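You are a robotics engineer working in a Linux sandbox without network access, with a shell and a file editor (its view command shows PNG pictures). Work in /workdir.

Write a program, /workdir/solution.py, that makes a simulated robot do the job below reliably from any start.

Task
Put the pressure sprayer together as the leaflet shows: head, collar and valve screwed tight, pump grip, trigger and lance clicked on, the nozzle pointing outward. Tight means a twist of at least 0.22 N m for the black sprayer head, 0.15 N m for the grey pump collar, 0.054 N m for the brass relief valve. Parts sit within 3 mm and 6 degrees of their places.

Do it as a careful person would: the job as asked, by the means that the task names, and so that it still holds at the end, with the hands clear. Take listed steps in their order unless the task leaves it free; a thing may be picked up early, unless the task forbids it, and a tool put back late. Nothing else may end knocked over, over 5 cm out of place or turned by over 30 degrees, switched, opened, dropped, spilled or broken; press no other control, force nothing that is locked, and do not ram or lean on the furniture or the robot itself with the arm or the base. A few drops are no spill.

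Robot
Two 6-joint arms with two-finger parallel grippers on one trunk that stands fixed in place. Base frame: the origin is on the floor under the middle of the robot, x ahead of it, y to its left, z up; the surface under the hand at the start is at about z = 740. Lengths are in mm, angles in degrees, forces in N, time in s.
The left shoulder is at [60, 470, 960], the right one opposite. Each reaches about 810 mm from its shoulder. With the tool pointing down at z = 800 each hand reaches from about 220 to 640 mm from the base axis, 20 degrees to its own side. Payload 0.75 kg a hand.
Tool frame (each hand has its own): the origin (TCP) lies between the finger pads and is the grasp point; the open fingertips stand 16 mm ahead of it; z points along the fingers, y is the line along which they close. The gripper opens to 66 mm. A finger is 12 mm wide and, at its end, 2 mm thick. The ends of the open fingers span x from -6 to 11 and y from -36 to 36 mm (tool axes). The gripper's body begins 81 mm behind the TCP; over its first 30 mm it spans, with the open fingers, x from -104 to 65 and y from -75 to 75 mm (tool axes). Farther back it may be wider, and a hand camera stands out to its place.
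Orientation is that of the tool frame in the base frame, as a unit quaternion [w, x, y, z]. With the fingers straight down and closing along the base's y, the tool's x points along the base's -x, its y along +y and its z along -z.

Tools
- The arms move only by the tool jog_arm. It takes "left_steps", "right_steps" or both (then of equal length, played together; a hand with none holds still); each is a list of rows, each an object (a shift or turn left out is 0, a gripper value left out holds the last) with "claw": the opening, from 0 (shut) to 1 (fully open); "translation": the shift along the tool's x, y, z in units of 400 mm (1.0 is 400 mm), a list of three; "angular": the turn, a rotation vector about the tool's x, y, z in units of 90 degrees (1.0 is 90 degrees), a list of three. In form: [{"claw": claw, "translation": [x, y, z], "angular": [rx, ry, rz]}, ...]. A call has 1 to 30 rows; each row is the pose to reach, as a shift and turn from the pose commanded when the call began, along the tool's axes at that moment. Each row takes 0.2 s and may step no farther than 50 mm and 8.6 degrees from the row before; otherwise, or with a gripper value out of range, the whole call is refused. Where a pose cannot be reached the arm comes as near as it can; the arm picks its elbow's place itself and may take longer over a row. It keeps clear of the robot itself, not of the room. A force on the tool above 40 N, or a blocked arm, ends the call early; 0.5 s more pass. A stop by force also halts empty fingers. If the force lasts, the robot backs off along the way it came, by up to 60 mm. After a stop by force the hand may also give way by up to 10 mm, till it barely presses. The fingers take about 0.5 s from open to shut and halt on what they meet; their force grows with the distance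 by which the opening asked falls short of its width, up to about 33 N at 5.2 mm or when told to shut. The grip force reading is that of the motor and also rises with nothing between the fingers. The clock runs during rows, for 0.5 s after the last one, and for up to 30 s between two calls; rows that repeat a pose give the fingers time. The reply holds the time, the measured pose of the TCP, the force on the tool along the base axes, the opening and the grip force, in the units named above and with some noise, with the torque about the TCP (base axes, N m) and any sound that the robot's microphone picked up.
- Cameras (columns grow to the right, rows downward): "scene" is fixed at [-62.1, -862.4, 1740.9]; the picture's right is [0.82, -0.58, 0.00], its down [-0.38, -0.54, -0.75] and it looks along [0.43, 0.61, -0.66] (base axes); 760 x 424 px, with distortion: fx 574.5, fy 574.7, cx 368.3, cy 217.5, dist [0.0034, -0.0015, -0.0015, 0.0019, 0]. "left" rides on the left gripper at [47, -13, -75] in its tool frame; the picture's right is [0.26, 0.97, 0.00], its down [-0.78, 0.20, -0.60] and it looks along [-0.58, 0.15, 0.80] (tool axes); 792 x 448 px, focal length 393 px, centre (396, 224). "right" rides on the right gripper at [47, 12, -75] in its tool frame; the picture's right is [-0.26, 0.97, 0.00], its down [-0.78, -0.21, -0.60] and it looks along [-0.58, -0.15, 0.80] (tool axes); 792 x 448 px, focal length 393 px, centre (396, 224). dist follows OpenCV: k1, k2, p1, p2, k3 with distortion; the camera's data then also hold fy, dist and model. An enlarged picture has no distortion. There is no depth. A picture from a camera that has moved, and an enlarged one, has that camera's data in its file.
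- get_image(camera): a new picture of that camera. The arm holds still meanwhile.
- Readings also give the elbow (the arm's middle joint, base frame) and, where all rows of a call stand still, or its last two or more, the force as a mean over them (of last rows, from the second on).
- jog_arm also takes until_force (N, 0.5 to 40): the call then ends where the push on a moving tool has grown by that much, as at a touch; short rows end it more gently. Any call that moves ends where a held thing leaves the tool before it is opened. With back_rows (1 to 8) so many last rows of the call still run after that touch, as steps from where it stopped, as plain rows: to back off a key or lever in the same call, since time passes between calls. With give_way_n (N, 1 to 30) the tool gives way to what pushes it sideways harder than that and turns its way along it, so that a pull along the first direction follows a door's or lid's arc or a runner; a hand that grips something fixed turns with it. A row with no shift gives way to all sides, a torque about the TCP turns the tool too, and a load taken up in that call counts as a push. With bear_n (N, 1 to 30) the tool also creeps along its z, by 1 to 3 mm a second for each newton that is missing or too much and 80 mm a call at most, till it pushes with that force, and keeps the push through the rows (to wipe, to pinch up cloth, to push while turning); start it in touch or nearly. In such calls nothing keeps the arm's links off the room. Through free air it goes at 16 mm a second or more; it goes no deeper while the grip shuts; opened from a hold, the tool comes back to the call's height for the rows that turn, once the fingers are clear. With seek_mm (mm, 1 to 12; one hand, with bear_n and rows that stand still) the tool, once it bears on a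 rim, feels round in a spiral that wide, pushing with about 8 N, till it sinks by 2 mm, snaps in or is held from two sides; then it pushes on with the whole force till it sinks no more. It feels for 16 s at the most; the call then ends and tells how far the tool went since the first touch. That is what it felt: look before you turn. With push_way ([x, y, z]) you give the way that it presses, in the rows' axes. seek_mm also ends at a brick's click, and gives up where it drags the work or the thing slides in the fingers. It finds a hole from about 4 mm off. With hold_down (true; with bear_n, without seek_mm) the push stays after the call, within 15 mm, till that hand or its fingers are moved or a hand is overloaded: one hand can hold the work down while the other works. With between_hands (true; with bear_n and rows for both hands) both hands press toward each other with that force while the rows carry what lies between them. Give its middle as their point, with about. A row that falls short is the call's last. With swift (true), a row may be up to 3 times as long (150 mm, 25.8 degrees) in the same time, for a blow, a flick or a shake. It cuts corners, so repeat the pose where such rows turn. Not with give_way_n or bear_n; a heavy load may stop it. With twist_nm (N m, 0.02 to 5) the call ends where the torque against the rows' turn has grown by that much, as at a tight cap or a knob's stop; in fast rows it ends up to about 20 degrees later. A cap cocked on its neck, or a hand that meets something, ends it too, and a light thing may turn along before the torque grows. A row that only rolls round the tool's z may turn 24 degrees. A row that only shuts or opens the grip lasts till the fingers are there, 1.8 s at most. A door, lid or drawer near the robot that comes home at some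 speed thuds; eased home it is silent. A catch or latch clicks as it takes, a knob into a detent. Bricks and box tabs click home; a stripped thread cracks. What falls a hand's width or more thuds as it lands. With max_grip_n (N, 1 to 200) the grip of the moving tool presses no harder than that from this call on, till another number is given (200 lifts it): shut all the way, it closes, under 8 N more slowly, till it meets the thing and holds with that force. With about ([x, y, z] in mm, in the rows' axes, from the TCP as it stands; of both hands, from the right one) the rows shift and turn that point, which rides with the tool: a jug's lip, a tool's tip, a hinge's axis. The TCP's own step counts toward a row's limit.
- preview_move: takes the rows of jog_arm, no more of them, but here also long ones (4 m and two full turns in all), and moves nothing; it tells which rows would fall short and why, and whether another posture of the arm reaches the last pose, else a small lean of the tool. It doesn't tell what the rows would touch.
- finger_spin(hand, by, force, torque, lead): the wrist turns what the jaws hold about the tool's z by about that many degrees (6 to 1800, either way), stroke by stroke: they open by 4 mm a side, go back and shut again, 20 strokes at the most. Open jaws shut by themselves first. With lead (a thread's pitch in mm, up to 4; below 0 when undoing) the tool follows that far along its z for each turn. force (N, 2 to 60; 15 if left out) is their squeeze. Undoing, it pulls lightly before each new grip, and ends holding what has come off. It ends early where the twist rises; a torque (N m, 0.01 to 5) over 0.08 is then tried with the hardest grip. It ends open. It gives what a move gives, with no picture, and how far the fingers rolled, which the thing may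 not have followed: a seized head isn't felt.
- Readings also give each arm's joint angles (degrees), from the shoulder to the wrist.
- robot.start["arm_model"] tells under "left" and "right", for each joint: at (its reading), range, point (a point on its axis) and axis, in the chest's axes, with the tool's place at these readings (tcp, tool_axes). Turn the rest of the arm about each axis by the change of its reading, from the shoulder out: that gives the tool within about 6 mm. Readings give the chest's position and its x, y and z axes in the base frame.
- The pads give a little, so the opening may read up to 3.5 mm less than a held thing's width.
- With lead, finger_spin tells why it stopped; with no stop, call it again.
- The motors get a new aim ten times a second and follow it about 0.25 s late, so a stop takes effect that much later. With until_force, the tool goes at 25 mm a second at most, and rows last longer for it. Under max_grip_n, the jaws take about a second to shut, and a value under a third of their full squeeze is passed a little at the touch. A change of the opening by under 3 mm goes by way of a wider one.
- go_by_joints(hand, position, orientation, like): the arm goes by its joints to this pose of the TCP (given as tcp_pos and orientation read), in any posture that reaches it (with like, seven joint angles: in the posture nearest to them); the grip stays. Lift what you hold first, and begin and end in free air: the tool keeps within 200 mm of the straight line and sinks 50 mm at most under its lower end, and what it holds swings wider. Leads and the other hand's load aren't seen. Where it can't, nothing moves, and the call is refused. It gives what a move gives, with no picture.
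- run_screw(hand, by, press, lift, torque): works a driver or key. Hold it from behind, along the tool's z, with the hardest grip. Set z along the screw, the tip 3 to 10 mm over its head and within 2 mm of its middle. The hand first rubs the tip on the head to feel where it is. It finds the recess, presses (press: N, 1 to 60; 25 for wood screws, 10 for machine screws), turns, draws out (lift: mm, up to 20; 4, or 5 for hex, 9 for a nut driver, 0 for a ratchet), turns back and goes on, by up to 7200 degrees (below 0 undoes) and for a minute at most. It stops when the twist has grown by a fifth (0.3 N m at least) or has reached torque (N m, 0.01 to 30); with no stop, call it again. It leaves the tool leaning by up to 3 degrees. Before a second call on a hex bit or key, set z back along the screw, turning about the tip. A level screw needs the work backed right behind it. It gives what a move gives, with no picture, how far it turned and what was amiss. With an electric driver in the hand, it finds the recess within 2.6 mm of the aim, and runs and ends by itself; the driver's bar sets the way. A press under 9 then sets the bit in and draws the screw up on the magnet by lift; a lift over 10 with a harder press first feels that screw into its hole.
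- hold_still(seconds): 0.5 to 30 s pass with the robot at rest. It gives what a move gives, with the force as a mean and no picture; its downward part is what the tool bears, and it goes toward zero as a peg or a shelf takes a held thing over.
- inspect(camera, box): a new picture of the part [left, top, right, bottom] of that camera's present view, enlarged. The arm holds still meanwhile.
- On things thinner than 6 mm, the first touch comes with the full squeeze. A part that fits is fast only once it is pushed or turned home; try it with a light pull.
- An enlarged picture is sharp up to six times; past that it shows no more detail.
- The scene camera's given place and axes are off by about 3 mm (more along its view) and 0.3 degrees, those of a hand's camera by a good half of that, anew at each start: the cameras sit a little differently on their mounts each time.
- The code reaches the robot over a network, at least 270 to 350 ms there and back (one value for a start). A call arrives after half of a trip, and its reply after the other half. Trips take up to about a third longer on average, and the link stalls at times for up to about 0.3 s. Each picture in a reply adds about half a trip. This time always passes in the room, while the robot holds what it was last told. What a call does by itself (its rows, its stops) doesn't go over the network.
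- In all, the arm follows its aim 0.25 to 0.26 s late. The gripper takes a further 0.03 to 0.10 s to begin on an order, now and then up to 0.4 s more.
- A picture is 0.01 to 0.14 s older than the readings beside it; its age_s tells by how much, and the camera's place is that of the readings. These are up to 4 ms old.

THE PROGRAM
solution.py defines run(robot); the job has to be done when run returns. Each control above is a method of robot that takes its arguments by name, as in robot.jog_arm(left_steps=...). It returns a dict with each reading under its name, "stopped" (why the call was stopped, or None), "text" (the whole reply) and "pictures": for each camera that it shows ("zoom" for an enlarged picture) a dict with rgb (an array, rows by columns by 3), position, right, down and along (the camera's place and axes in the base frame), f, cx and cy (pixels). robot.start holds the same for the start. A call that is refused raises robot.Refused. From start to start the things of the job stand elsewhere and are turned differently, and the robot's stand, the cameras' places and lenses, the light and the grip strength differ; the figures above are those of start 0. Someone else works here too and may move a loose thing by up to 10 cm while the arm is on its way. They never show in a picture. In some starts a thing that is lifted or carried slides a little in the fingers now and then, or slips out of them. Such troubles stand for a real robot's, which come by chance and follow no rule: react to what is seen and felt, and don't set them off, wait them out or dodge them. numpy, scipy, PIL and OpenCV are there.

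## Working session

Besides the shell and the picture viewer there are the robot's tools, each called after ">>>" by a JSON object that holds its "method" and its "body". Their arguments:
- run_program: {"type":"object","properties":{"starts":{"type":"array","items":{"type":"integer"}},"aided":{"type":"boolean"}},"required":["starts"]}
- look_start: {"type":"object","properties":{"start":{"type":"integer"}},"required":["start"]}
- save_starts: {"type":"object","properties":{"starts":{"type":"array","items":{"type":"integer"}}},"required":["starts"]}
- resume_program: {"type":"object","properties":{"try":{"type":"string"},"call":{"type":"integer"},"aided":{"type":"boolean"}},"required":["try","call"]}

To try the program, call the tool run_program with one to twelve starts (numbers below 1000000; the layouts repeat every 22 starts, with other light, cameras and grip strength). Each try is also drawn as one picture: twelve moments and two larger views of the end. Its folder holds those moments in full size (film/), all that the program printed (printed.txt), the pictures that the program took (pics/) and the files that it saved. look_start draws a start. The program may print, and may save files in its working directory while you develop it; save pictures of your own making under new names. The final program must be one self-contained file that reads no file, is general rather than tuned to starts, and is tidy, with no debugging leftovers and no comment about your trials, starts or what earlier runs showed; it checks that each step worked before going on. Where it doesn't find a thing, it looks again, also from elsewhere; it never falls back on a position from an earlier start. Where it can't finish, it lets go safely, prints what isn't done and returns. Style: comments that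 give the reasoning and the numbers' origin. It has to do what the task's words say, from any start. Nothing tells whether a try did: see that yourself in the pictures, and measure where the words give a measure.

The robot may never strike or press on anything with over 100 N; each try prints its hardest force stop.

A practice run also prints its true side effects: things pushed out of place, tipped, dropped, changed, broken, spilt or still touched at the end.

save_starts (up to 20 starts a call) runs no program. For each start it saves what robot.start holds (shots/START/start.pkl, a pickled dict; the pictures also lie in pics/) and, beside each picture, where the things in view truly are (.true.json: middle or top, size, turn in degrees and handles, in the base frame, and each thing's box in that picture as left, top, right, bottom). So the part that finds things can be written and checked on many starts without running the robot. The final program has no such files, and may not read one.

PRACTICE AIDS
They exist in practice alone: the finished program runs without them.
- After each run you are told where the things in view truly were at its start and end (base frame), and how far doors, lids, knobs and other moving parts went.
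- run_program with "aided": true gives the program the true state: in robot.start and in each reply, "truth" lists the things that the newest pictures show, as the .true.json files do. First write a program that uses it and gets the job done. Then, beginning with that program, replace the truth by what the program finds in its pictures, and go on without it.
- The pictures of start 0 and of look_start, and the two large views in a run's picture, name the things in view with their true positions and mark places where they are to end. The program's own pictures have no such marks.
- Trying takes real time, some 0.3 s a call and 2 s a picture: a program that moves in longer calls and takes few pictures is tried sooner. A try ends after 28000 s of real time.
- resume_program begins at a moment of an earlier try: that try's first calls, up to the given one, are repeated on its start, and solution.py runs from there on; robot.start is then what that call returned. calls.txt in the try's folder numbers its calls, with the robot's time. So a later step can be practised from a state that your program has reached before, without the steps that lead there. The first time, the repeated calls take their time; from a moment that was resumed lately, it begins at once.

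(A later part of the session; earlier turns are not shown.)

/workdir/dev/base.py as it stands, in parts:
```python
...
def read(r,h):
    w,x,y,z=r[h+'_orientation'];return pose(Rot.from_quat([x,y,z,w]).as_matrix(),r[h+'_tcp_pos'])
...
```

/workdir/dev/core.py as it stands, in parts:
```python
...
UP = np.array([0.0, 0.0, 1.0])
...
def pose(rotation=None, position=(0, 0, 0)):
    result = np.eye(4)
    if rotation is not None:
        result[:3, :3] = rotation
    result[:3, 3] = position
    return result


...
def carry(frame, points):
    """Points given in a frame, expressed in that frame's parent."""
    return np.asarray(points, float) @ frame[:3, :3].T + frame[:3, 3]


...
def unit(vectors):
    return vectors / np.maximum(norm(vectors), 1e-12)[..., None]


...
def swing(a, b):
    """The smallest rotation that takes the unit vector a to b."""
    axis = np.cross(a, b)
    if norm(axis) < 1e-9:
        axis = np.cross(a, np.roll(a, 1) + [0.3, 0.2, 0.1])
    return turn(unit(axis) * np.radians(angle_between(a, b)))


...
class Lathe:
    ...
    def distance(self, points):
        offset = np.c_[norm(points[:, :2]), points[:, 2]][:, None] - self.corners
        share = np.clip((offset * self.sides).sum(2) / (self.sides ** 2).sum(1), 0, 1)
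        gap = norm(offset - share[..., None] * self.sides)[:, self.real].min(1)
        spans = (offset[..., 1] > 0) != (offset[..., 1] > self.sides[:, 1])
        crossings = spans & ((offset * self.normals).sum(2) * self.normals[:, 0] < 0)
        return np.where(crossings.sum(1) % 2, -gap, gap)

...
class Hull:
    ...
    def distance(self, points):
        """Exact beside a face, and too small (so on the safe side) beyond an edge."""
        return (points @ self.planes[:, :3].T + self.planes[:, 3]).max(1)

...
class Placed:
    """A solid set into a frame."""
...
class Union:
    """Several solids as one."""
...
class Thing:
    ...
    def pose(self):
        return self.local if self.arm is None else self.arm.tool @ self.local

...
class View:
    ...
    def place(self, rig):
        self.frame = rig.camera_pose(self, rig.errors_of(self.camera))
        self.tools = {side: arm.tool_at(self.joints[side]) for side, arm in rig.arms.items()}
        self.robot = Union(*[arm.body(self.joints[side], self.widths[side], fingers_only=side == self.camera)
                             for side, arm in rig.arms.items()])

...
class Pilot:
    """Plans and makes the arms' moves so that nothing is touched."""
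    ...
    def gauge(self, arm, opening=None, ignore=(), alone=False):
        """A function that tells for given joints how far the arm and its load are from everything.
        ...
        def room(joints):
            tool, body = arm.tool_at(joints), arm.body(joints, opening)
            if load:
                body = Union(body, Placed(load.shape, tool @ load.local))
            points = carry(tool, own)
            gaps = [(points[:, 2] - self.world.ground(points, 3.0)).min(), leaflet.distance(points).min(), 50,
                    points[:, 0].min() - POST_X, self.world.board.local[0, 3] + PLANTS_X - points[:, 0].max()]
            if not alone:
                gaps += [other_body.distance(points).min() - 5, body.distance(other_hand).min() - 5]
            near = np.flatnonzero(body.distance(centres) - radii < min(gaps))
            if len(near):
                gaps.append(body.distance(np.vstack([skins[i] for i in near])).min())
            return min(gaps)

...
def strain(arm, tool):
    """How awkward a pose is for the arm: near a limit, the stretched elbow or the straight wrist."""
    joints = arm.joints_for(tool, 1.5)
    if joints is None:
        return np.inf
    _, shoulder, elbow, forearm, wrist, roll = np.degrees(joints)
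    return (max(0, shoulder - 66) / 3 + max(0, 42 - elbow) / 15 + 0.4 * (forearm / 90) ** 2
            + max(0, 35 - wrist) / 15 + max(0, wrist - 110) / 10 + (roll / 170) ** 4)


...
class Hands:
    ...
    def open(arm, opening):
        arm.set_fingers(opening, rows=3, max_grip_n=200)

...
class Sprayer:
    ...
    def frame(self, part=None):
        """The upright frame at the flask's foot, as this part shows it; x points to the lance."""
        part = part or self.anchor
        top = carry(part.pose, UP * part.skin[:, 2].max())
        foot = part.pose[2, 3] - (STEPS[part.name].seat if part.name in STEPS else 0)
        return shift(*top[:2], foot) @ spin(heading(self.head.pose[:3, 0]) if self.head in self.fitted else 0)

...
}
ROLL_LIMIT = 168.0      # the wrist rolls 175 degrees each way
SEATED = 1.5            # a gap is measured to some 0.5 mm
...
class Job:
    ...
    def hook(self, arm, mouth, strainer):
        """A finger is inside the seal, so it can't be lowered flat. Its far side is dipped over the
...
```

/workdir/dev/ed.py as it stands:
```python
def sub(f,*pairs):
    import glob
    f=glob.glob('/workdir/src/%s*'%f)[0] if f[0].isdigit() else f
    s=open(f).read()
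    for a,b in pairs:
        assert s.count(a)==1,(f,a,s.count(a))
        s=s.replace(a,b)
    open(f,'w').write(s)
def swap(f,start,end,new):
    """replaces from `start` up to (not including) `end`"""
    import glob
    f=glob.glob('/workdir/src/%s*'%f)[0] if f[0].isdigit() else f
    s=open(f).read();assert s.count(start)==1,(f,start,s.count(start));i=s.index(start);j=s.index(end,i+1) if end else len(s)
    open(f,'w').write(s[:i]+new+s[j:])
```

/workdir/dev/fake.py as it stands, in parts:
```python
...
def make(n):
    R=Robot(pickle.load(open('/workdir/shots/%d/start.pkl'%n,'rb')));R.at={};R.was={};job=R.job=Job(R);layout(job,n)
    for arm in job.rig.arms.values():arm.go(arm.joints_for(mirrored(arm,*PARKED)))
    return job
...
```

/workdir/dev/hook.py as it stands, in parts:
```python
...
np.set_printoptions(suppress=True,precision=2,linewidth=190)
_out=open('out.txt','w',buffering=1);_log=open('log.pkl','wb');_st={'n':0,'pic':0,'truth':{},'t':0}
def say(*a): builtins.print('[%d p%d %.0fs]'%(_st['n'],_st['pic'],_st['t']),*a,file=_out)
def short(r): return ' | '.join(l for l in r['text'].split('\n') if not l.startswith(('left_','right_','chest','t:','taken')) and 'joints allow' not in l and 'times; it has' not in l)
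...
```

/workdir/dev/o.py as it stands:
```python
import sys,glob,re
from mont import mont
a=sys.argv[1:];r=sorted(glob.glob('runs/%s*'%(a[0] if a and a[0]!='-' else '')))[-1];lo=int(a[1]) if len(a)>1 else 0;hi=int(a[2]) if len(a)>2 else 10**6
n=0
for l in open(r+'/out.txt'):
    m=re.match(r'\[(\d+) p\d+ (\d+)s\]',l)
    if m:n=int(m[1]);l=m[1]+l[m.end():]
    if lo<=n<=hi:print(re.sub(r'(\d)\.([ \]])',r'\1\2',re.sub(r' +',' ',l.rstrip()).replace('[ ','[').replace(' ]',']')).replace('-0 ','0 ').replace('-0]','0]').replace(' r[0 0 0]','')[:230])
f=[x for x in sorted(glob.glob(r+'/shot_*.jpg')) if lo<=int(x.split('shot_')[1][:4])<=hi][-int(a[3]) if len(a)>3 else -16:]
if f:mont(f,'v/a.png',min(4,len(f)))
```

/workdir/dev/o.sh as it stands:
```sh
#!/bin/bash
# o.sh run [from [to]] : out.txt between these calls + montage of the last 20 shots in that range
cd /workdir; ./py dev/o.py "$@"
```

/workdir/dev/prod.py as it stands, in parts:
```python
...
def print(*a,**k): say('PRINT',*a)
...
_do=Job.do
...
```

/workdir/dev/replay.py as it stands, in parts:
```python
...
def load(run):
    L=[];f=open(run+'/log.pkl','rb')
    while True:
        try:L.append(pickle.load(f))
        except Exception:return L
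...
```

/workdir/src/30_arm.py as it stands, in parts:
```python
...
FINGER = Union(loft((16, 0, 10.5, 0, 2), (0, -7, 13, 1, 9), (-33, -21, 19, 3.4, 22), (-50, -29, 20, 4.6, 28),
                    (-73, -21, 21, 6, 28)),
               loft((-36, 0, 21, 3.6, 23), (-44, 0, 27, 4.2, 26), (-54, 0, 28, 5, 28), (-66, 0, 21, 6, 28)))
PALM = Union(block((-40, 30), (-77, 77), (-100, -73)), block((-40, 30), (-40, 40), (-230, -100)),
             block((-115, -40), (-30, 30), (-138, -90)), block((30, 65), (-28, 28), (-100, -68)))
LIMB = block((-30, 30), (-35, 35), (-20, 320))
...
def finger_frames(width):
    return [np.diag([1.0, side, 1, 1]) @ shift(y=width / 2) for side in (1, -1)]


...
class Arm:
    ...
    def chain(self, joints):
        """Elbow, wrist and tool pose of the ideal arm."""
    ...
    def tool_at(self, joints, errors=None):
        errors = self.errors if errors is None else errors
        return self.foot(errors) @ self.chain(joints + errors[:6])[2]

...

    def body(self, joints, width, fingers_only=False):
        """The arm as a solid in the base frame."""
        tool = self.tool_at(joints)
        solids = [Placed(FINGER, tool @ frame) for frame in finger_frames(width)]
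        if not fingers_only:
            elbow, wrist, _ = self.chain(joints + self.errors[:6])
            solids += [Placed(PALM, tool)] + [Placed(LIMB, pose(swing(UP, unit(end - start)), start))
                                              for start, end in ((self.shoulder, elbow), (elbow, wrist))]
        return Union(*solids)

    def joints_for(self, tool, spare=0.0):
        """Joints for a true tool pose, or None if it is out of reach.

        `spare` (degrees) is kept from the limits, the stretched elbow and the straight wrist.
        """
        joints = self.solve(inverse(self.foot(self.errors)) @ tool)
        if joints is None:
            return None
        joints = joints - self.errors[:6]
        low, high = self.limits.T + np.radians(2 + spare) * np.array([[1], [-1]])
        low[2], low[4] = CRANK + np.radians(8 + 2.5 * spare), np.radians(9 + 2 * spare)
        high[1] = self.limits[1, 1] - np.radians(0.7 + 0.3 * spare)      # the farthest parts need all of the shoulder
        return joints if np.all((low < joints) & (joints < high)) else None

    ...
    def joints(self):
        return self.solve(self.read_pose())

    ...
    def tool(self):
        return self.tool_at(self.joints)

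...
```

```bash
cd /workdir; ls runs | tail -2; grep -n "shoulder - 6\|ROLL_LIMIT =" src/*.py; grep -h -B5 -A4 'NoWay' /tmp/fakea/out.txt | grep -v settle | cut -c1-170
./py - <<'E'
from ed import *
sub('65',('max(0, shoulder - 68) / 3','max(0, shoulder - 66) / 3'))
sub('85',('the wrist rolls 180 degrees','the wrist rolls 175 degrees'))
E
cat > /tmp/t.py <<'E'
import sys;sys.argv=['','c']
src=open('/workdir/dev/fake.py').read().split("if __name__")[0];exec(src);P=builtins.print
_r=Pilot.route
def r(s,arm,goal):
    w=_r(s,arm,goal)
    if w is None:
        room=s.gauge(arm);P('fail',arm.side,arm.load and arm.load.name,np.degrees(arm.joints).round(),np.degrees(goal).round(),room(arm.joints),room(goal),s.gauge(arm,alone=True)(goal),arm.tool[:3,3],arm.tool_at(goal)[:3,3],[round(room(goal-[0,d,0,0,0,0])) for d in(.02,.05,.1,.2)])
    return w
Pilot.route=r
np.random.seed(5);j=make(5)
for p in list(j.world.parts.values())[:7]:_do(j,p)
E
./build dev/prod.py; ./py /tmp/t.py
```

```text
035_start23
036_start23
src/65_grasps.py:58:    return (max(0, shoulder - 68) / 3 + max(0, 42 - elbow) / 15 + 0.4 * (forearm / 90) ** 2
src/85_screwing.py:23:ROLL_LIMIT = 168.0      # the wrist rolls 180 degrees each way
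[2106 p0 341s] release(R)
[2109 p0 346s] plans plan(l c1.4 h9 pitch70 roll0 yaw-210) plan(r c1.6 h9 pitch70 roll0 yaw-90) cpu2
[2109 p0 346s] grasp(collar)
[2117 p0 366s] grasp -> plan(l c1.4 h9 pitch70 roll0 yaw-210) w41.2 q[-60.  66.  39.  20.  68. -72.] 
[2118 p0 368s] hold_over(L)
[2118 p0 368s] .!! travel(L) NoWay there is no free way for the left arm
[2118 p0 368s] PRINT collar: there is no free way for the left arm
[2118 p0 368s] recover(collar regrasp=False)
[2125 p0 380s] hold_over(L)
[2127 p0 391s] .watch(R 220 20 [collar]) ->  az38 el13 d219 
fail left collar [-60.  62.  38.  19.  72. -70.] [-55.  12.  86.   1.  62.  -4.] 7.241065746225573 21.218452318522395 21.218452318522395 [424.21 -32.02 804.72] [ 340.02   69.86 1009.69] [30, 44, 50, 50]
fail left collar [-60.  62.  38.  19.  72. -70.] [-55.  12.  86.   1.  62.  -4.] 7.241065746225573 21.218452318522395 21.218452318522395 [424.21 -32.02 804.72] [ 340.02   69.86 1009.69] [30, 44, 50, 50]
```

```bash
cd /workdir; ./py - <<'E'
from ed import *
swap('30','    def body(self','    def joints_for','''    def fingers(self, joints, width):
        """The fingers as a solid in the base frame."""
        tool = self.tool_at(joints)
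        return Union(*[Placed(FINGER, tool @ frame) for frame in finger_frames(width)])

    def bulk(self, joints):
        """The rest of the arm."""
        elbow, wrist, _ = self.chain(joints + self.errors[:6])
        return Union(Placed(PALM, self.tool_at(joints)), *[Placed(LIMB, pose(swing(UP, unit(end - start)), start))
                                                           for start, end in ((self.shoulder, elbow), (elbow, wrist))])

    def body(self, joints, width):
        return Union(self.fingers(joints, width), self.bulk(joints))

''')
sub('40',('arm.body(self.joints[side], self.widths[side], fingers_only=side == self.camera)','(arm.fingers if side == self.camera else arm.body)(self.joints[side], self.widths[side])'))
sub('60',('''            tool, body = arm.tool_at(joints), arm.body(joints, opening)
            if load:
                body = Union(body, Placed(load.shape, tool @ load.local))
            points = carry(tool, own)
''','''            tool, fingers, bulk = arm.tool_at(joints), arm.fingers(joints, opening), arm.bulk(joints)
            if load:
                fingers = Union(fingers, Placed(load.shape, tool @ load.local))
            points, body = carry(tool, own), Union(fingers, bulk)
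'''),('''            near = np.flatnonzero(body.distance(centres) - radii < min(gaps))
            if len(near):
                gaps.append(body.distance(np.vstack([skins[i] for i in near])).min())
''','''            near = np.flatnonzero(body.distance(centres) - radii < min(gaps) + 10)
            if len(near):
                skin = np.vstack([skins[i] for i in near])
                gaps += [fingers.distance(skin).min(), bulk.distance(skin).min() - 10]      # only fingers need go close
'''))
sub('dev/hook.py',("builtins.print('[%d p%d %.0fs]'%(_st['n'],_st['pic'],_st['t'])","builtins.print('[%d p%d %.0fs]'%(_st['n'],time.time()-_t0,_st['t'])"),("_out=open(","_t0=time.time();_out=open("))
E
./build dev/prod.py; (./py dev/fake.py a 0 5 8 & ./py dev/fake.py b 9 11 17 ; wait) | tr '\n' ';'
cat > dev/s.sh <<'EOF'
#!/bin/bash
# s.sh RUNPREFIX : one summary per start
cd /workdir; for r in $(ls -d runs/${1:-$(ls runs | tail -1 | cut -c1-3)}*); do echo "== $r $(tail -1 $r/out.txt)"; grep DONE $r/out.txt | awk '{printf "%s@%s:%s ",$5,substr($1,2),$6}'; echo; grep -E 'PRINT|  <|CRASH|Error|^  File' $r/out.txt | grep -v 'heard: snap$' | sed -E 's/^\[([0-9]+) [^]]*\]/\1/; s/ +/ /g' | cut -c1-170 | head -${2:-14}; done
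EOF
chmod +x dev/s.sh
```

```text
9 t850 cpu27 [305. -30.] [];0 t878 cpu37 [306.  42.] [];11 t866 cpu29 [290. -40.] [];5 t915 cpu41 [340.  70.] [];17 t906 cpu40 [340.  70.] [];8 t865 cpu29 [307.  34.] [];
```

>>> {"method": "run_program", "body": {"starts": [44,46,52,53,61,50], "aided": true}}

```text
start 44: the program ran to its end; ended at 1355 s after 817 calls; force stops 0; side effects: none; picture: runs/037_start44/film.png
truly, at the start (base frame, mm): teal sprayer flask middle [446.0, 37.0, 824.0], turned -162.0 degrees; white strainer tube middle [355.0, -130.0, 759.0], turned 61.0 degrees; red neck seal middle [471.0, 232.0, 759.0], turned -90.0 degrees; brass pump barrel middle [686.0, 148.0, 808.0], turned -175.0 degrees; piston rod middle [474.0, -128.0, 820.0], turned -90.0 degrees; black sprayer head middle [527.0, 416.0, 780.0], turned 173.0 degrees; grey pump collar middle [672.0, -153.0, 758.0], turned -77.0 degrees; yellow pump grip middle [541.0, -71.0, 764.0], turned 121.0 degrees; brass relief valve middle [519.0, -231.0, 761.0], turned 78.0 degrees; red thumb trigger middle [418.0, -300.0, 760.0], turned -129.0 degrees; brass spray lance middle [585.0, -322.0, 789.0], turned -90.0 degrees; sprayer kit board middle [563.0, 3.0, 776.0], turned -90.0 degrees
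truly, at the end (base frame, mm): teal sprayer flask middle [308.0, 45.0, 815.0], turned 83.0 degrees; white strainer tube middle [308.0, 45.0, 853.0], turned 34.0 degrees; red neck seal middle [308.0, 44.0, 895.0], turned 155.0 degrees; brass pump barrel middle [307.0, 44.0, 882.0], turned 26.0 degrees; piston rod middle [307.0, 44.0, 898.0], turned -173.0 degrees; black sprayer head middle [322.0, 34.0, 907.0], turned 143.0 degrees; grey pump collar middle [308.0, 45.0, 937.0], turned 52.0 degrees; yellow pump grip middle [307.0, 44.0, 970.0], turned 158.0 degrees; brass relief valve middle [340.0, 21.0, 929.0], turned 131.0 degrees

start 46: the program ran to its end; ended at 203 s after 98 calls; force stops 0; side effects: none; picture: runs/037_start46/film.png
truly, at the start (base frame, mm): teal sprayer flask middle [469.0, -71.0, 824.0], turned -17.0 degrees; white strainer tube middle [461.0, 357.0, 797.0], turned 133.0 degrees; red neck seal middle [470.0, 170.0, 759.0], turned -90.0 degrees; brass pump barrel middle [675.0, 143.0, 808.0], turned -137.0 degrees; piston rod middle [470.0, -190.0, 820.0], turned -90.0 degrees; black sprayer head middle [637.0, -30.0, 780.0], turned 22.0 degrees; grey pump collar middle [544.0, -200.0, 758.0], turned 161.0 degrees; yellow pump grip middle [493.0, -331.0, 764.0], turned 78.0 degrees; brass relief valve middle [377.0, -14.0, 752.0], turned 40.0 degrees; red thumb trigger middle [516.0, -407.0, 760.0], turned 115.0 degrees; brass spray lance middle [580.0, -385.0, 789.0], turned -90.0 degrees; sprayer kit board middle [560.0, -60.0, 776.0], turned -90.0 degrees
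truly, at the end (base frame, mm): teal sprayer flask middle [469.0, -71.0, 824.0], turned -17.0 degrees; white strainer tube middle [461.0, 357.0, 797.0], turned 133.0 degrees; red neck seal middle [470.0, 170.0, 759.0], turned -90.0 degrees; brass pump barrel middle [675.0, 143.0, 808.0], turned -137.0 degrees; black sprayer head middle [637.0, -30.0, 780.0], turned 22.0 degrees; grey pump collar middle [544.0, -200.0, 758.0], turned 161.0 degrees; yellow pump grip middle [493.0, -331.0, 764.0], turned 78.0 degrees; brass relief valve middle [377.0, -14.0, 752.0], turned 40.0 degrees; red thumb trigger middle [516.0, -407.0, 760.0], turned 115.0 degrees

start 52: the program ran to its end; ended at 2006 s after 1440 calls; force stops 0; side effects: none; picture: runs/037_start52/film.png
truly, at the start (base frame, mm): teal sprayer flask middle [488.0, -18.0, 824.0], turned -113.0 degrees; white strainer tube middle [636.0, 86.0, 797.0], turned 74.0 degrees; red neck seal middle [472.0, 224.0, 759.0], turned -91.0 degrees; brass pump barrel middle [702.0, 158.0, 808.0], turned -166.0 degrees; piston rod middle [466.0, -136.0, 820.0], turned -91.0 degrees; black sprayer head middle [696.0, 266.0, 780.0], turned 157.0 degrees; grey pump collar middle [561.0, -184.0, 758.0], turned 169.0 degrees; yellow pump grip middle [619.0, 1.0, 764.0], turned 103.0 degrees; brass relief valve middle [435.0, -338.0, 761.0], turned -5.0 degrees; red thumb trigger middle [554.0, -255.0, 760.0], turned -39.0 degrees; brass spray lance middle [572.0, -333.0, 789.0], turned -91.0 degrees
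truly, at the end (base frame, mm): teal sprayer flask middle [282.0, -28.0, 815.0], turned 69.0 degrees; white strainer tube middle [282.0, -29.0, 853.0], turned -59.0 degrees; red neck seal middle [282.0, -28.0, 895.0], turned 169.0 degrees; brass pump barrel middle [282.0, -28.0, 882.0], turned 80.0 degrees; piston rod middle [282.0, -28.0, 898.0], turned 171.0 degrees; black sprayer head middle [300.0, -31.0, 907.0], turned 170.0 degrees; grey pump collar middle [282.0, -28.0, 937.0], turned -127.0 degrees; yellow pump grip middle [282.0, -28.0, 969.0], turned 35.0 degrees; brass relief valve middle [322.0, -35.0, 925.0], turned 61.0 degrees; red thumb trigger middle [351.0, -40.0, 924.0], turned 94.0 degrees; brass spray lance middle [217.0, -17.0, 945.0], turned 170.0 degrees

start 53: the program ran to its end; ended at 1779 s after 1109 calls; force stops 0; side effects: sp lance is still touched; picture: runs/037_start53/film.png
truly, at the start (base frame, mm): teal sprayer flask middle [379.0, -27.0, 822.0], turned 57.0 degrees; white strainer tube middle [531.0, -166.0, 797.0], turned -112.0 degrees; red neck seal middle [470.0, 170.0, 759.0], turned -90.0 degrees; brass pump barrel middle [539.0, 153.0, 808.0], turned 92.0 degrees; piston rod middle [470.0, -190.0, 820.0], turned -90.0 degrees; black sprayer head middle [541.0, 316.0, 780.0], turned 11.0 degrees; grey pump collar middle [499.0, -357.0, 758.0], turned -159.0 degrees; yellow pump grip middle [408.0, -371.0, 764.0], turned -175.0 degrees; brass relief valve middle [686.0, -164.0, 761.0], turned 146.0 degrees; red thumb trigger middle [693.0, -97.0, 760.0], turned 176.0 degrees; brass spray lance middle [580.0, -385.0, 789.0], turned -90.0 degrees; sprayer kit board middle [560.0, -60.0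, 776.0], turned -90.0 degrees
truly, at the end (base frame, mm): teal sprayer flask middle [282.0, 53.0, 815.0], turned 147.0 degrees; white strainer tube middle [282.0, 52.0, 853.0], turned 98.0 degrees; red neck seal middle [282.0, 52.0, 895.0], turned -51.0 degrees; brass pump barrel middle [282.0, 52.0, 882.0], turned 33.0 degrees; piston rod middle [282.0, 53.0, 898.0], turned -109.0 degrees; black sprayer head middle [266.0, 61.0, 907.0], turned -27.0 degrees; grey pump collar middle [282.0, 53.0, 937.0], turned 35.0 degrees; yellow pump grip middle [282.0, 53.0, 969.0], turned -68.0 degrees; brass relief valve middle [246.0, 71.0, 925.0], turned 119.0 degrees; red thumb trigger middle [219.0, 84.0, 924.0], turned 150.0 degrees; brass spray lance middle [279.0, -592.0, 1074.0], turned 164.0 degrees

start 61: the program ran to its end; ended at 1331 s after 691 calls; force stops 1, the hardest at 40 N; side effects: sp valve is still touched; sp knob is still touched; picture: runs/037_start61/film.png
truly, at the start (base frame, mm): teal sprayer flask middle [421.0, 78.0, 821.0], turned -88.0 degrees; white strainer tube middle [692.0, 52.0, 797.0], turned -122.0 degrees; red neck seal middle [520.0, 320.0, 759.0], turned -90.0 degrees; brass pump barrel middle [480.0, 168.0, 808.0], turned 105.0 degrees; piston rod middle [520.0, -40.0, 820.0], turned -90.0 degrees; black sprayer head middle [699.0, 334.0, 780.0], turned -143.0 degrees; grey pump collar middle [459.0, -281.0, 758.0], turned -166.0 degrees; yellow pump grip middle [427.0, -85.0, 759.0], turned 91.0 degrees; brass relief valve middle [432.0, -22.0, 752.0], turned -100.0 degrees; red thumb trigger middle [472.0, -141.0, 760.0], turned -6.0 degrees; brass spray lance middle [630.0, -235.0,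 789.0], turned -90.0 degrees; sprayer kit board middle [610.0, 90.0, 776.0], turned -90.0 degrees
truly, at the end (base frame, mm): teal sprayer flask middle [271.0, 76.0, 815.0], turned -117.0 degrees; piston rod middle [271.0, 75.0, 898.0], turned 176.0 degrees; black sprayer head middle [257.0, 88.0, 907.0], turned -40.0 degrees; grey pump collar middle [271.0, 76.0, 937.0], turned -82.0 degrees; yellow pump grip middle [271.0, 75.0, 969.0], turned -154.0 degrees; brass relief valve middle [298.0, 124.0, 973.0], turned -115.0 degrees; red thumb trigger middle [471.0, -141.0, 760.0], turned -6.0 degrees; brass spray lance middle [629.0, -234.0, 789.0], turned -90.0 degrees; sprayer kit board middle [607.0, 91.0, 776.0], turned -90.0 degrees; sprayer leaflet middle [892.0, -68.0, 873.0], turned -89.0 degrees

start 50: the program ran to its end; ended at 836 s after 443 calls; force stops 0; side effects: none; picture: runs/037_start50/film.png
truly, at the start (base frame, mm): teal sprayer flask middle [615.0, 98.0, 824.0], turned 95.0 degrees; white strainer tube middle [673.0, 235.0, 797.0], turned 100.0 degrees; red neck seal middle [470.0, 270.0, 759.0], turned -90.0 degrees; brass pump barrel middle [509.0, 136.0, 808.0], turned 177.0 degrees; piston rod middle [470.0, -90.0, 820.0], turned -90.0 degrees; black sprayer head middle [380.0, 155.0, 776.0], turned 95.0 degrees; grey pump collar middle [657.0, -125.0, 758.0], turned 60.0 degrees; yellow pump grip middle [652.0, -297.0, 764.0], turned 98.0 degrees; brass relief valve middle [510.0, -103.0, 761.0], turned 16.0 degrees; red thumb trigger middle [374.0, 27.0, 751.0], turned -85.0 degrees; brass spray lance middle [580.0, -285.0, 789.0], turned -90.0 degrees; sprayer kit board middle [560.0, 40.0,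 776.0], turned -90.0 degrees
truly, at the end (base frame, mm): teal sprayer flask middle [291.0, -85.0, 815.0], turned -63.0 degrees; white strainer tube middle [290.0, -85.0, 853.0], turned -78.0 degrees; red neck seal middle [290.0, -85.0, 895.0], turned -74.0 degrees; brass pump barrel middle [291.0, -85.0, 882.0], turned 114.0 degrees; piston rod middle [304.0, -225.0, 747.0], turned 8.0 degrees; black sprayer head middle [307.0, -77.0, 907.0], turned -155.0 degrees; grey pump collar middle [657.0, -125.0, 758.0], turned 60.0 degrees; yellow pump grip middle [652.0, -297.0, 764.0], turned 98.0 degrees; brass relief valve middle [510.0, -103.0, 761.0], turned 16.0 degrees; red thumb trigger middle [374.0, 27.0, 751.0], turned -85.0 degrees; brass spray lance middle [580.0, -285.0, 789.0], turned -90.0 degrees
```

```bash
cd /workdir; dev/s.sh
```

```text
== runs/037_start44 [817 p1311 1355s] END cpu 131
flask@78:70s strainer@206:222s seal@329:190s head@472:229s barrel@515:64s rod@560:71s collar@675:208s grip@717:65s 
81 < jog_arm right hand out of reach, approached as far as the arm can: row 1 (row 1: the arm would meet the robot's body; short by 9.0 mm and 0.0 degrees)
83 < jog_arm right hand out of reach, approached as far as the arm can: row 6 (row 6: the arm would meet the robot's body; short by 4.0 mm and 0.0 degrees)
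84 < jog_arm right hand out of reach, approached as far as the arm can: row 2 (row 2: the arm would meet the robot's body; short by 8.0 mm and 0.0 degrees)
85 < jog_arm right hand out of reach, approached as far as the arm can: row 2 (row 2: the arm would meet the robot's body; short by 10.0 mm and 0.0 degrees)
86 < jog_arm right hand out of reach, approached as far as the arm can: row 2 (row 2: the arm would meet the robot's body; short by 10.0 mm and 0.0 degrees)
87 < jog_arm right hand out of reach, approached as far as the arm can: row 2 (row 2: the arm would meet the robot's body; short by 10.0 mm and 0.0 degrees)
88 < jog_arm right hand out of reach, approached as far as the arm can: row 2 (row 2: the arm would meet the robot's body; short by 10.0 mm and 1.0 degrees)
89 < jog_arm right hand out of reach, approached as far as the arm can: row 2 (row 2: the arm would meet the robot's body; short by 9.0 mm and 1.0 degrees)
90 < jog_arm right hand out of reach, approached as far as the arm can: row 2 (row 2: the arm would meet the robot's body; short by 10.0 mm and 1.0 degrees)
91 < jog_arm right hand out of reach, approached as far as the arm can: row 2 (row 2: the arm would meet the robot's body; short by 10.0 mm and 1.0 degrees)
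93 < jog_arm right hand out of reach, approached as far as the arm can: row 2 (row 2: the arm would meet the robot's body; short by 13.0 mm and 0.0 degrees)
94 < jog_arm right hand out of reach, approached as far as the arm can: row 2 (row 2: the arm would meet the robot's body; short by 12.0 mm and 0.0 degrees)
95 < jog_arm right hand out of reach, approached as far as the arm can: row 2 (row 2: the arm would meet the robot's body; short by 12.0 mm and 0.0 degrees)
96 < jog_arm right hand out of reach, approached as far as the arm can: row 2 (row 2: the arm would meet the robot's body; short by 12.0 mm and 0.0 degrees)
== runs/037_start46 [98 p281 202s] END cpu 65

94 PRINT Stopped, because the strainer is nowhere to be seen on the table. Not done: strainer, seal, head, barrel, rod, collar, grip, valve, trigger, lance.
== runs/037_start50 [443 p839 836s] END cpu 115
flask@77:72s strainer@115:58s seal@160:85s head@291:238s barrel@328:64s 
363 < jog_arm heard: thud
365 PRINT rod: the rod is not seen in its place
396 PRINT rod: no grasp reaches the rod where it lies
407 PRINT rod: no grasp reaches the rod where it lies
418 PRINT rod: no grasp reaches the rod where it lies
429 PRINT rod: no grasp reaches the rod where it lies
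440 PRINT rod: no grasp reaches the rod where it lies
440 PRINT Stopped, because the rod would not go on in 6 attempts. Not done: rod, collar, grip, valve, trigger, lance.
== runs/037_start52 [1440 p2023 2006s] END cpu 141
flask@74:66s strainer@118:65s seal@161:60s head@338:260s barrel@380:57s rod@418:59s collar@589:275s grip@629:62s valve@1355:889s trigger@1394:54s lance@1434:59s 
540 PRINT collar: the sprayer is not where it stood
1177 PRINT valve: the valve is no longer seen on its thread
1280 PRINT valve: the valve is tight but not on its seat
1434 PRINT The sprayer is put together.
== runs/037_start53 [1109 p1805 1779s] END cpu 138
flask@118:142s strainer@158:66s seal@202:80s head@389:285s barrel@433:62s rod@487:80s collar@649:268s grip@707:84s valve@986:425s trigger@1055:112s 
67 < jog_arm stopped in row 6 (left hand): the held thing left the tool; the commanded pose is now the measured one stopped in row 6 (left hand): the held thing left the 
67 PRINT flask: the left arm was stopped in row 6 (left hand): the held thing left the tool; the commanded pose is now the measured one
339 PRINT head: the head is no longer seen on its thread
1071 PRINT lance: the lance can't be brought to its place as it is held
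1078 PRINT lance: the lance can't be brought to its place as it is held
1084 PRINT lance: there is no place to put the lance down
1091 PRINT lance: the lance can't be brought to its place as it is held
1097 PRINT lance: there is no place to put the lance down
1104 PRINT lance: the lance can't be brought to its place as it is held
1104 PRINT Stopped, because the lance would not go on in 6 attempts. Not done: lance.
== runs/037_start61 [691 p1462 1330s] END cpu 184
flask@74:62s strainer@116:74s seal@149:65s head@361:379s barrel@399:65s rod@433:59s collar@544:195s grip@582:63s 
306 PRINT head: the head doesn't go down its thread
583 < jog_arm right hand out of reach, approached as far as the arm can: row 25 (row 25: the arm would meet the robot's body; short by 8.0 mm and 4.0 degrees)
607 < jog_arm right hand out of reach, approached as far as the arm can: row 12 (row 12: the arm would meet the robot's body; short by 4.0 mm and 0.0 degrees)
630 < jog_arm stopped in row 9 (right hand): the force on the tool passed its limit at 40 N (the readings are from after the stop); the commanded pose is now the measured
630 PRINT valve: the right arm was stopped in row 9 (right hand): the force on the tool passed its limit at 40 N (the readings are from after the stop); the commanded pos
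631 < hold_still stops so far: 1, the hardest at 40 N
632 < jog_arm stops so far: 1, the hardest at 40 N
633 < jog_arm stops so far: 1, the hardest at 40 N
634 < go_by_joints stops so far: 1, the hardest at 40 N
635 < jog_arm stops so far: 1, the hardest at 40 N
636 < jog_arm stops so far: 1, the hardest at 40 N
637 < go_by_joints stops so far: 1, the hardest at 40 N
639 < jog_arm stops so far: 1, the hardest at 40 N
640 < jog_arm stops so far: 1, the hardest at 40 N
```

```bash
cd /workdir
dev/o.sh 037_start46 54 70 4 | cut -c1-120 | head -30; dev/o.sh 037_start50 328 366 12 | cut -c1-150
```

```text
54 .find(rod) -> 0.62
54 .find(lance) -> 0.47
54 .find(seal) -> 0.69
54 .find(flask) -> 0.63 cpu4
54 .find(head) -> 0.62 cpu12
54 .find(barrel) -> 0.59 cpu2
54 .find(strainer) -> 0.15 cpu5
54 .find(collar) -> 0.58
54 .find(grip) -> 0.47
54 .find(valve) -> 0.50
54 .find(trigger) -> 0.70
54 .seek(strainer)
55 ..watch(R 300 55) -> az5 el57 d297
57 ..watch(R 300 55) -> az77 el57 d299
59 ..find(strainer) -> 0.00
60 ..watch(R 300 55) -> az48 el57 d303
62 ..watch(R 300 55) -> az-27 el57 d296
64 ..find(strainer) -> 0.00
65 ..watch(R 300 55) -> az33 el57 d299
67 ..watch(R 300 55) -> az-41 el57 d298
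69 ..find(strainer) -> 0.00
70 ..watch(R 300 55) -> az-25 el56 d298
328 .search(barrel) -> True barrel q0.83 d[0.2 0.7 0.1] r[0.1 0.2 0] rl
328 .fit() -> [barrel,head] barrel q0.82 d[0.1 0 0] r[0.1 -0.1 0] head q0.77 d[-0.1 0.5 0.1] rl
328 look_at(barrel [R,L]) -> True off[-0.8 -0.3 0] tilt0.2 yaw90 true [291.0, -85.0, 882.0] y113 t0
328 DONE barrel 64s 37 calls cpu4
328 CHECKPOINT rod call 328
328 plans plan(r c0.8 h133 pitch60 roll180 yaw-195) plan(r c0.8 h133 pitch60 roll180 yaw-180) cpu1
328 grasp(rod)
330 .fit() -> [rod] rod q0.63 d[-0.3 -0.2 0] r[0.2 0.2 0] r
334 .fit() -> [rod] rod q0.67 d[0.1 0 -0.1] r[-0.1 -0.2 0] r
339 grasp -> plan(r c0.8 h133 pitch60 roll180 yaw-195) w6.5 q[31 52 45 31 90 76]
340 hold_over(R)
341 .fit() -> rod q0.41 d[0.1 0.1 -0.2] r[-0.4 0.3 0] r
341 .search(rod) -> True rod q0.47 d[0.1 0.1 -0.1] r[-0.4 0.5 0] r
344 .watch(L 220 20 [rod]) -> az-68 el22 d224
346 ..fit() -> [head] head q0.76 d[0.2 0 -0.4] lr
346 .locate([L,R]) -> [289.3 -84.1 739.7] y-155 true [291.0, -85.0, 815.0] y-63 t0 true [307.0, -78.0, 907.0] y-155 t0
348 .fit() -> [rod] rod q0.57 d[-0.1 -2.8 -0.7] r[-2.6 -1.3 0] rl
348 enter(R 201 barrel)
351 ..fit() -> [rod,barrel] rod q0.69 d[0.9 -0.4 -0.9] r[0.1 0.4 0] barrel q0.75 d[-0.4 -0.4 0.1] rl
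351 .measure(R 201 barrel) -> rel[0.3 -1.4 4] tilt0.6
353 .settle(R tries=25) -> miss[0.3 0.7 0.4] 0.8deg
359 ..fit() -> [rod,barrel] rod q0.72 d[0.1 0 -0.1] r[0.1 -0.3 0] barrel q0.68 d[-0.2 -0.3 0.4] rl
359 .measure(R 201 barrel) -> rel[0.4 0.2 -3.5] tilt0.9
360 lower(R 4) -> off[-5 -5 110.7] tilt2.8 yaw165
360 release(R)
363 < jog_arm heard: thud
365 .search(rod) -> False rod q0.38 d[2.1 0.5 -0.1] r[0.6 1 0] lr
365 look_at(rod [L,R]) -> False off[-3 -4.4 110.9] tilt2.6 yaw165 true [304.0, -225.0, 747.0] y8 t93
365 PRINT rod: the rod is not seen in its place
365 recover(rod regrasp=False)
```

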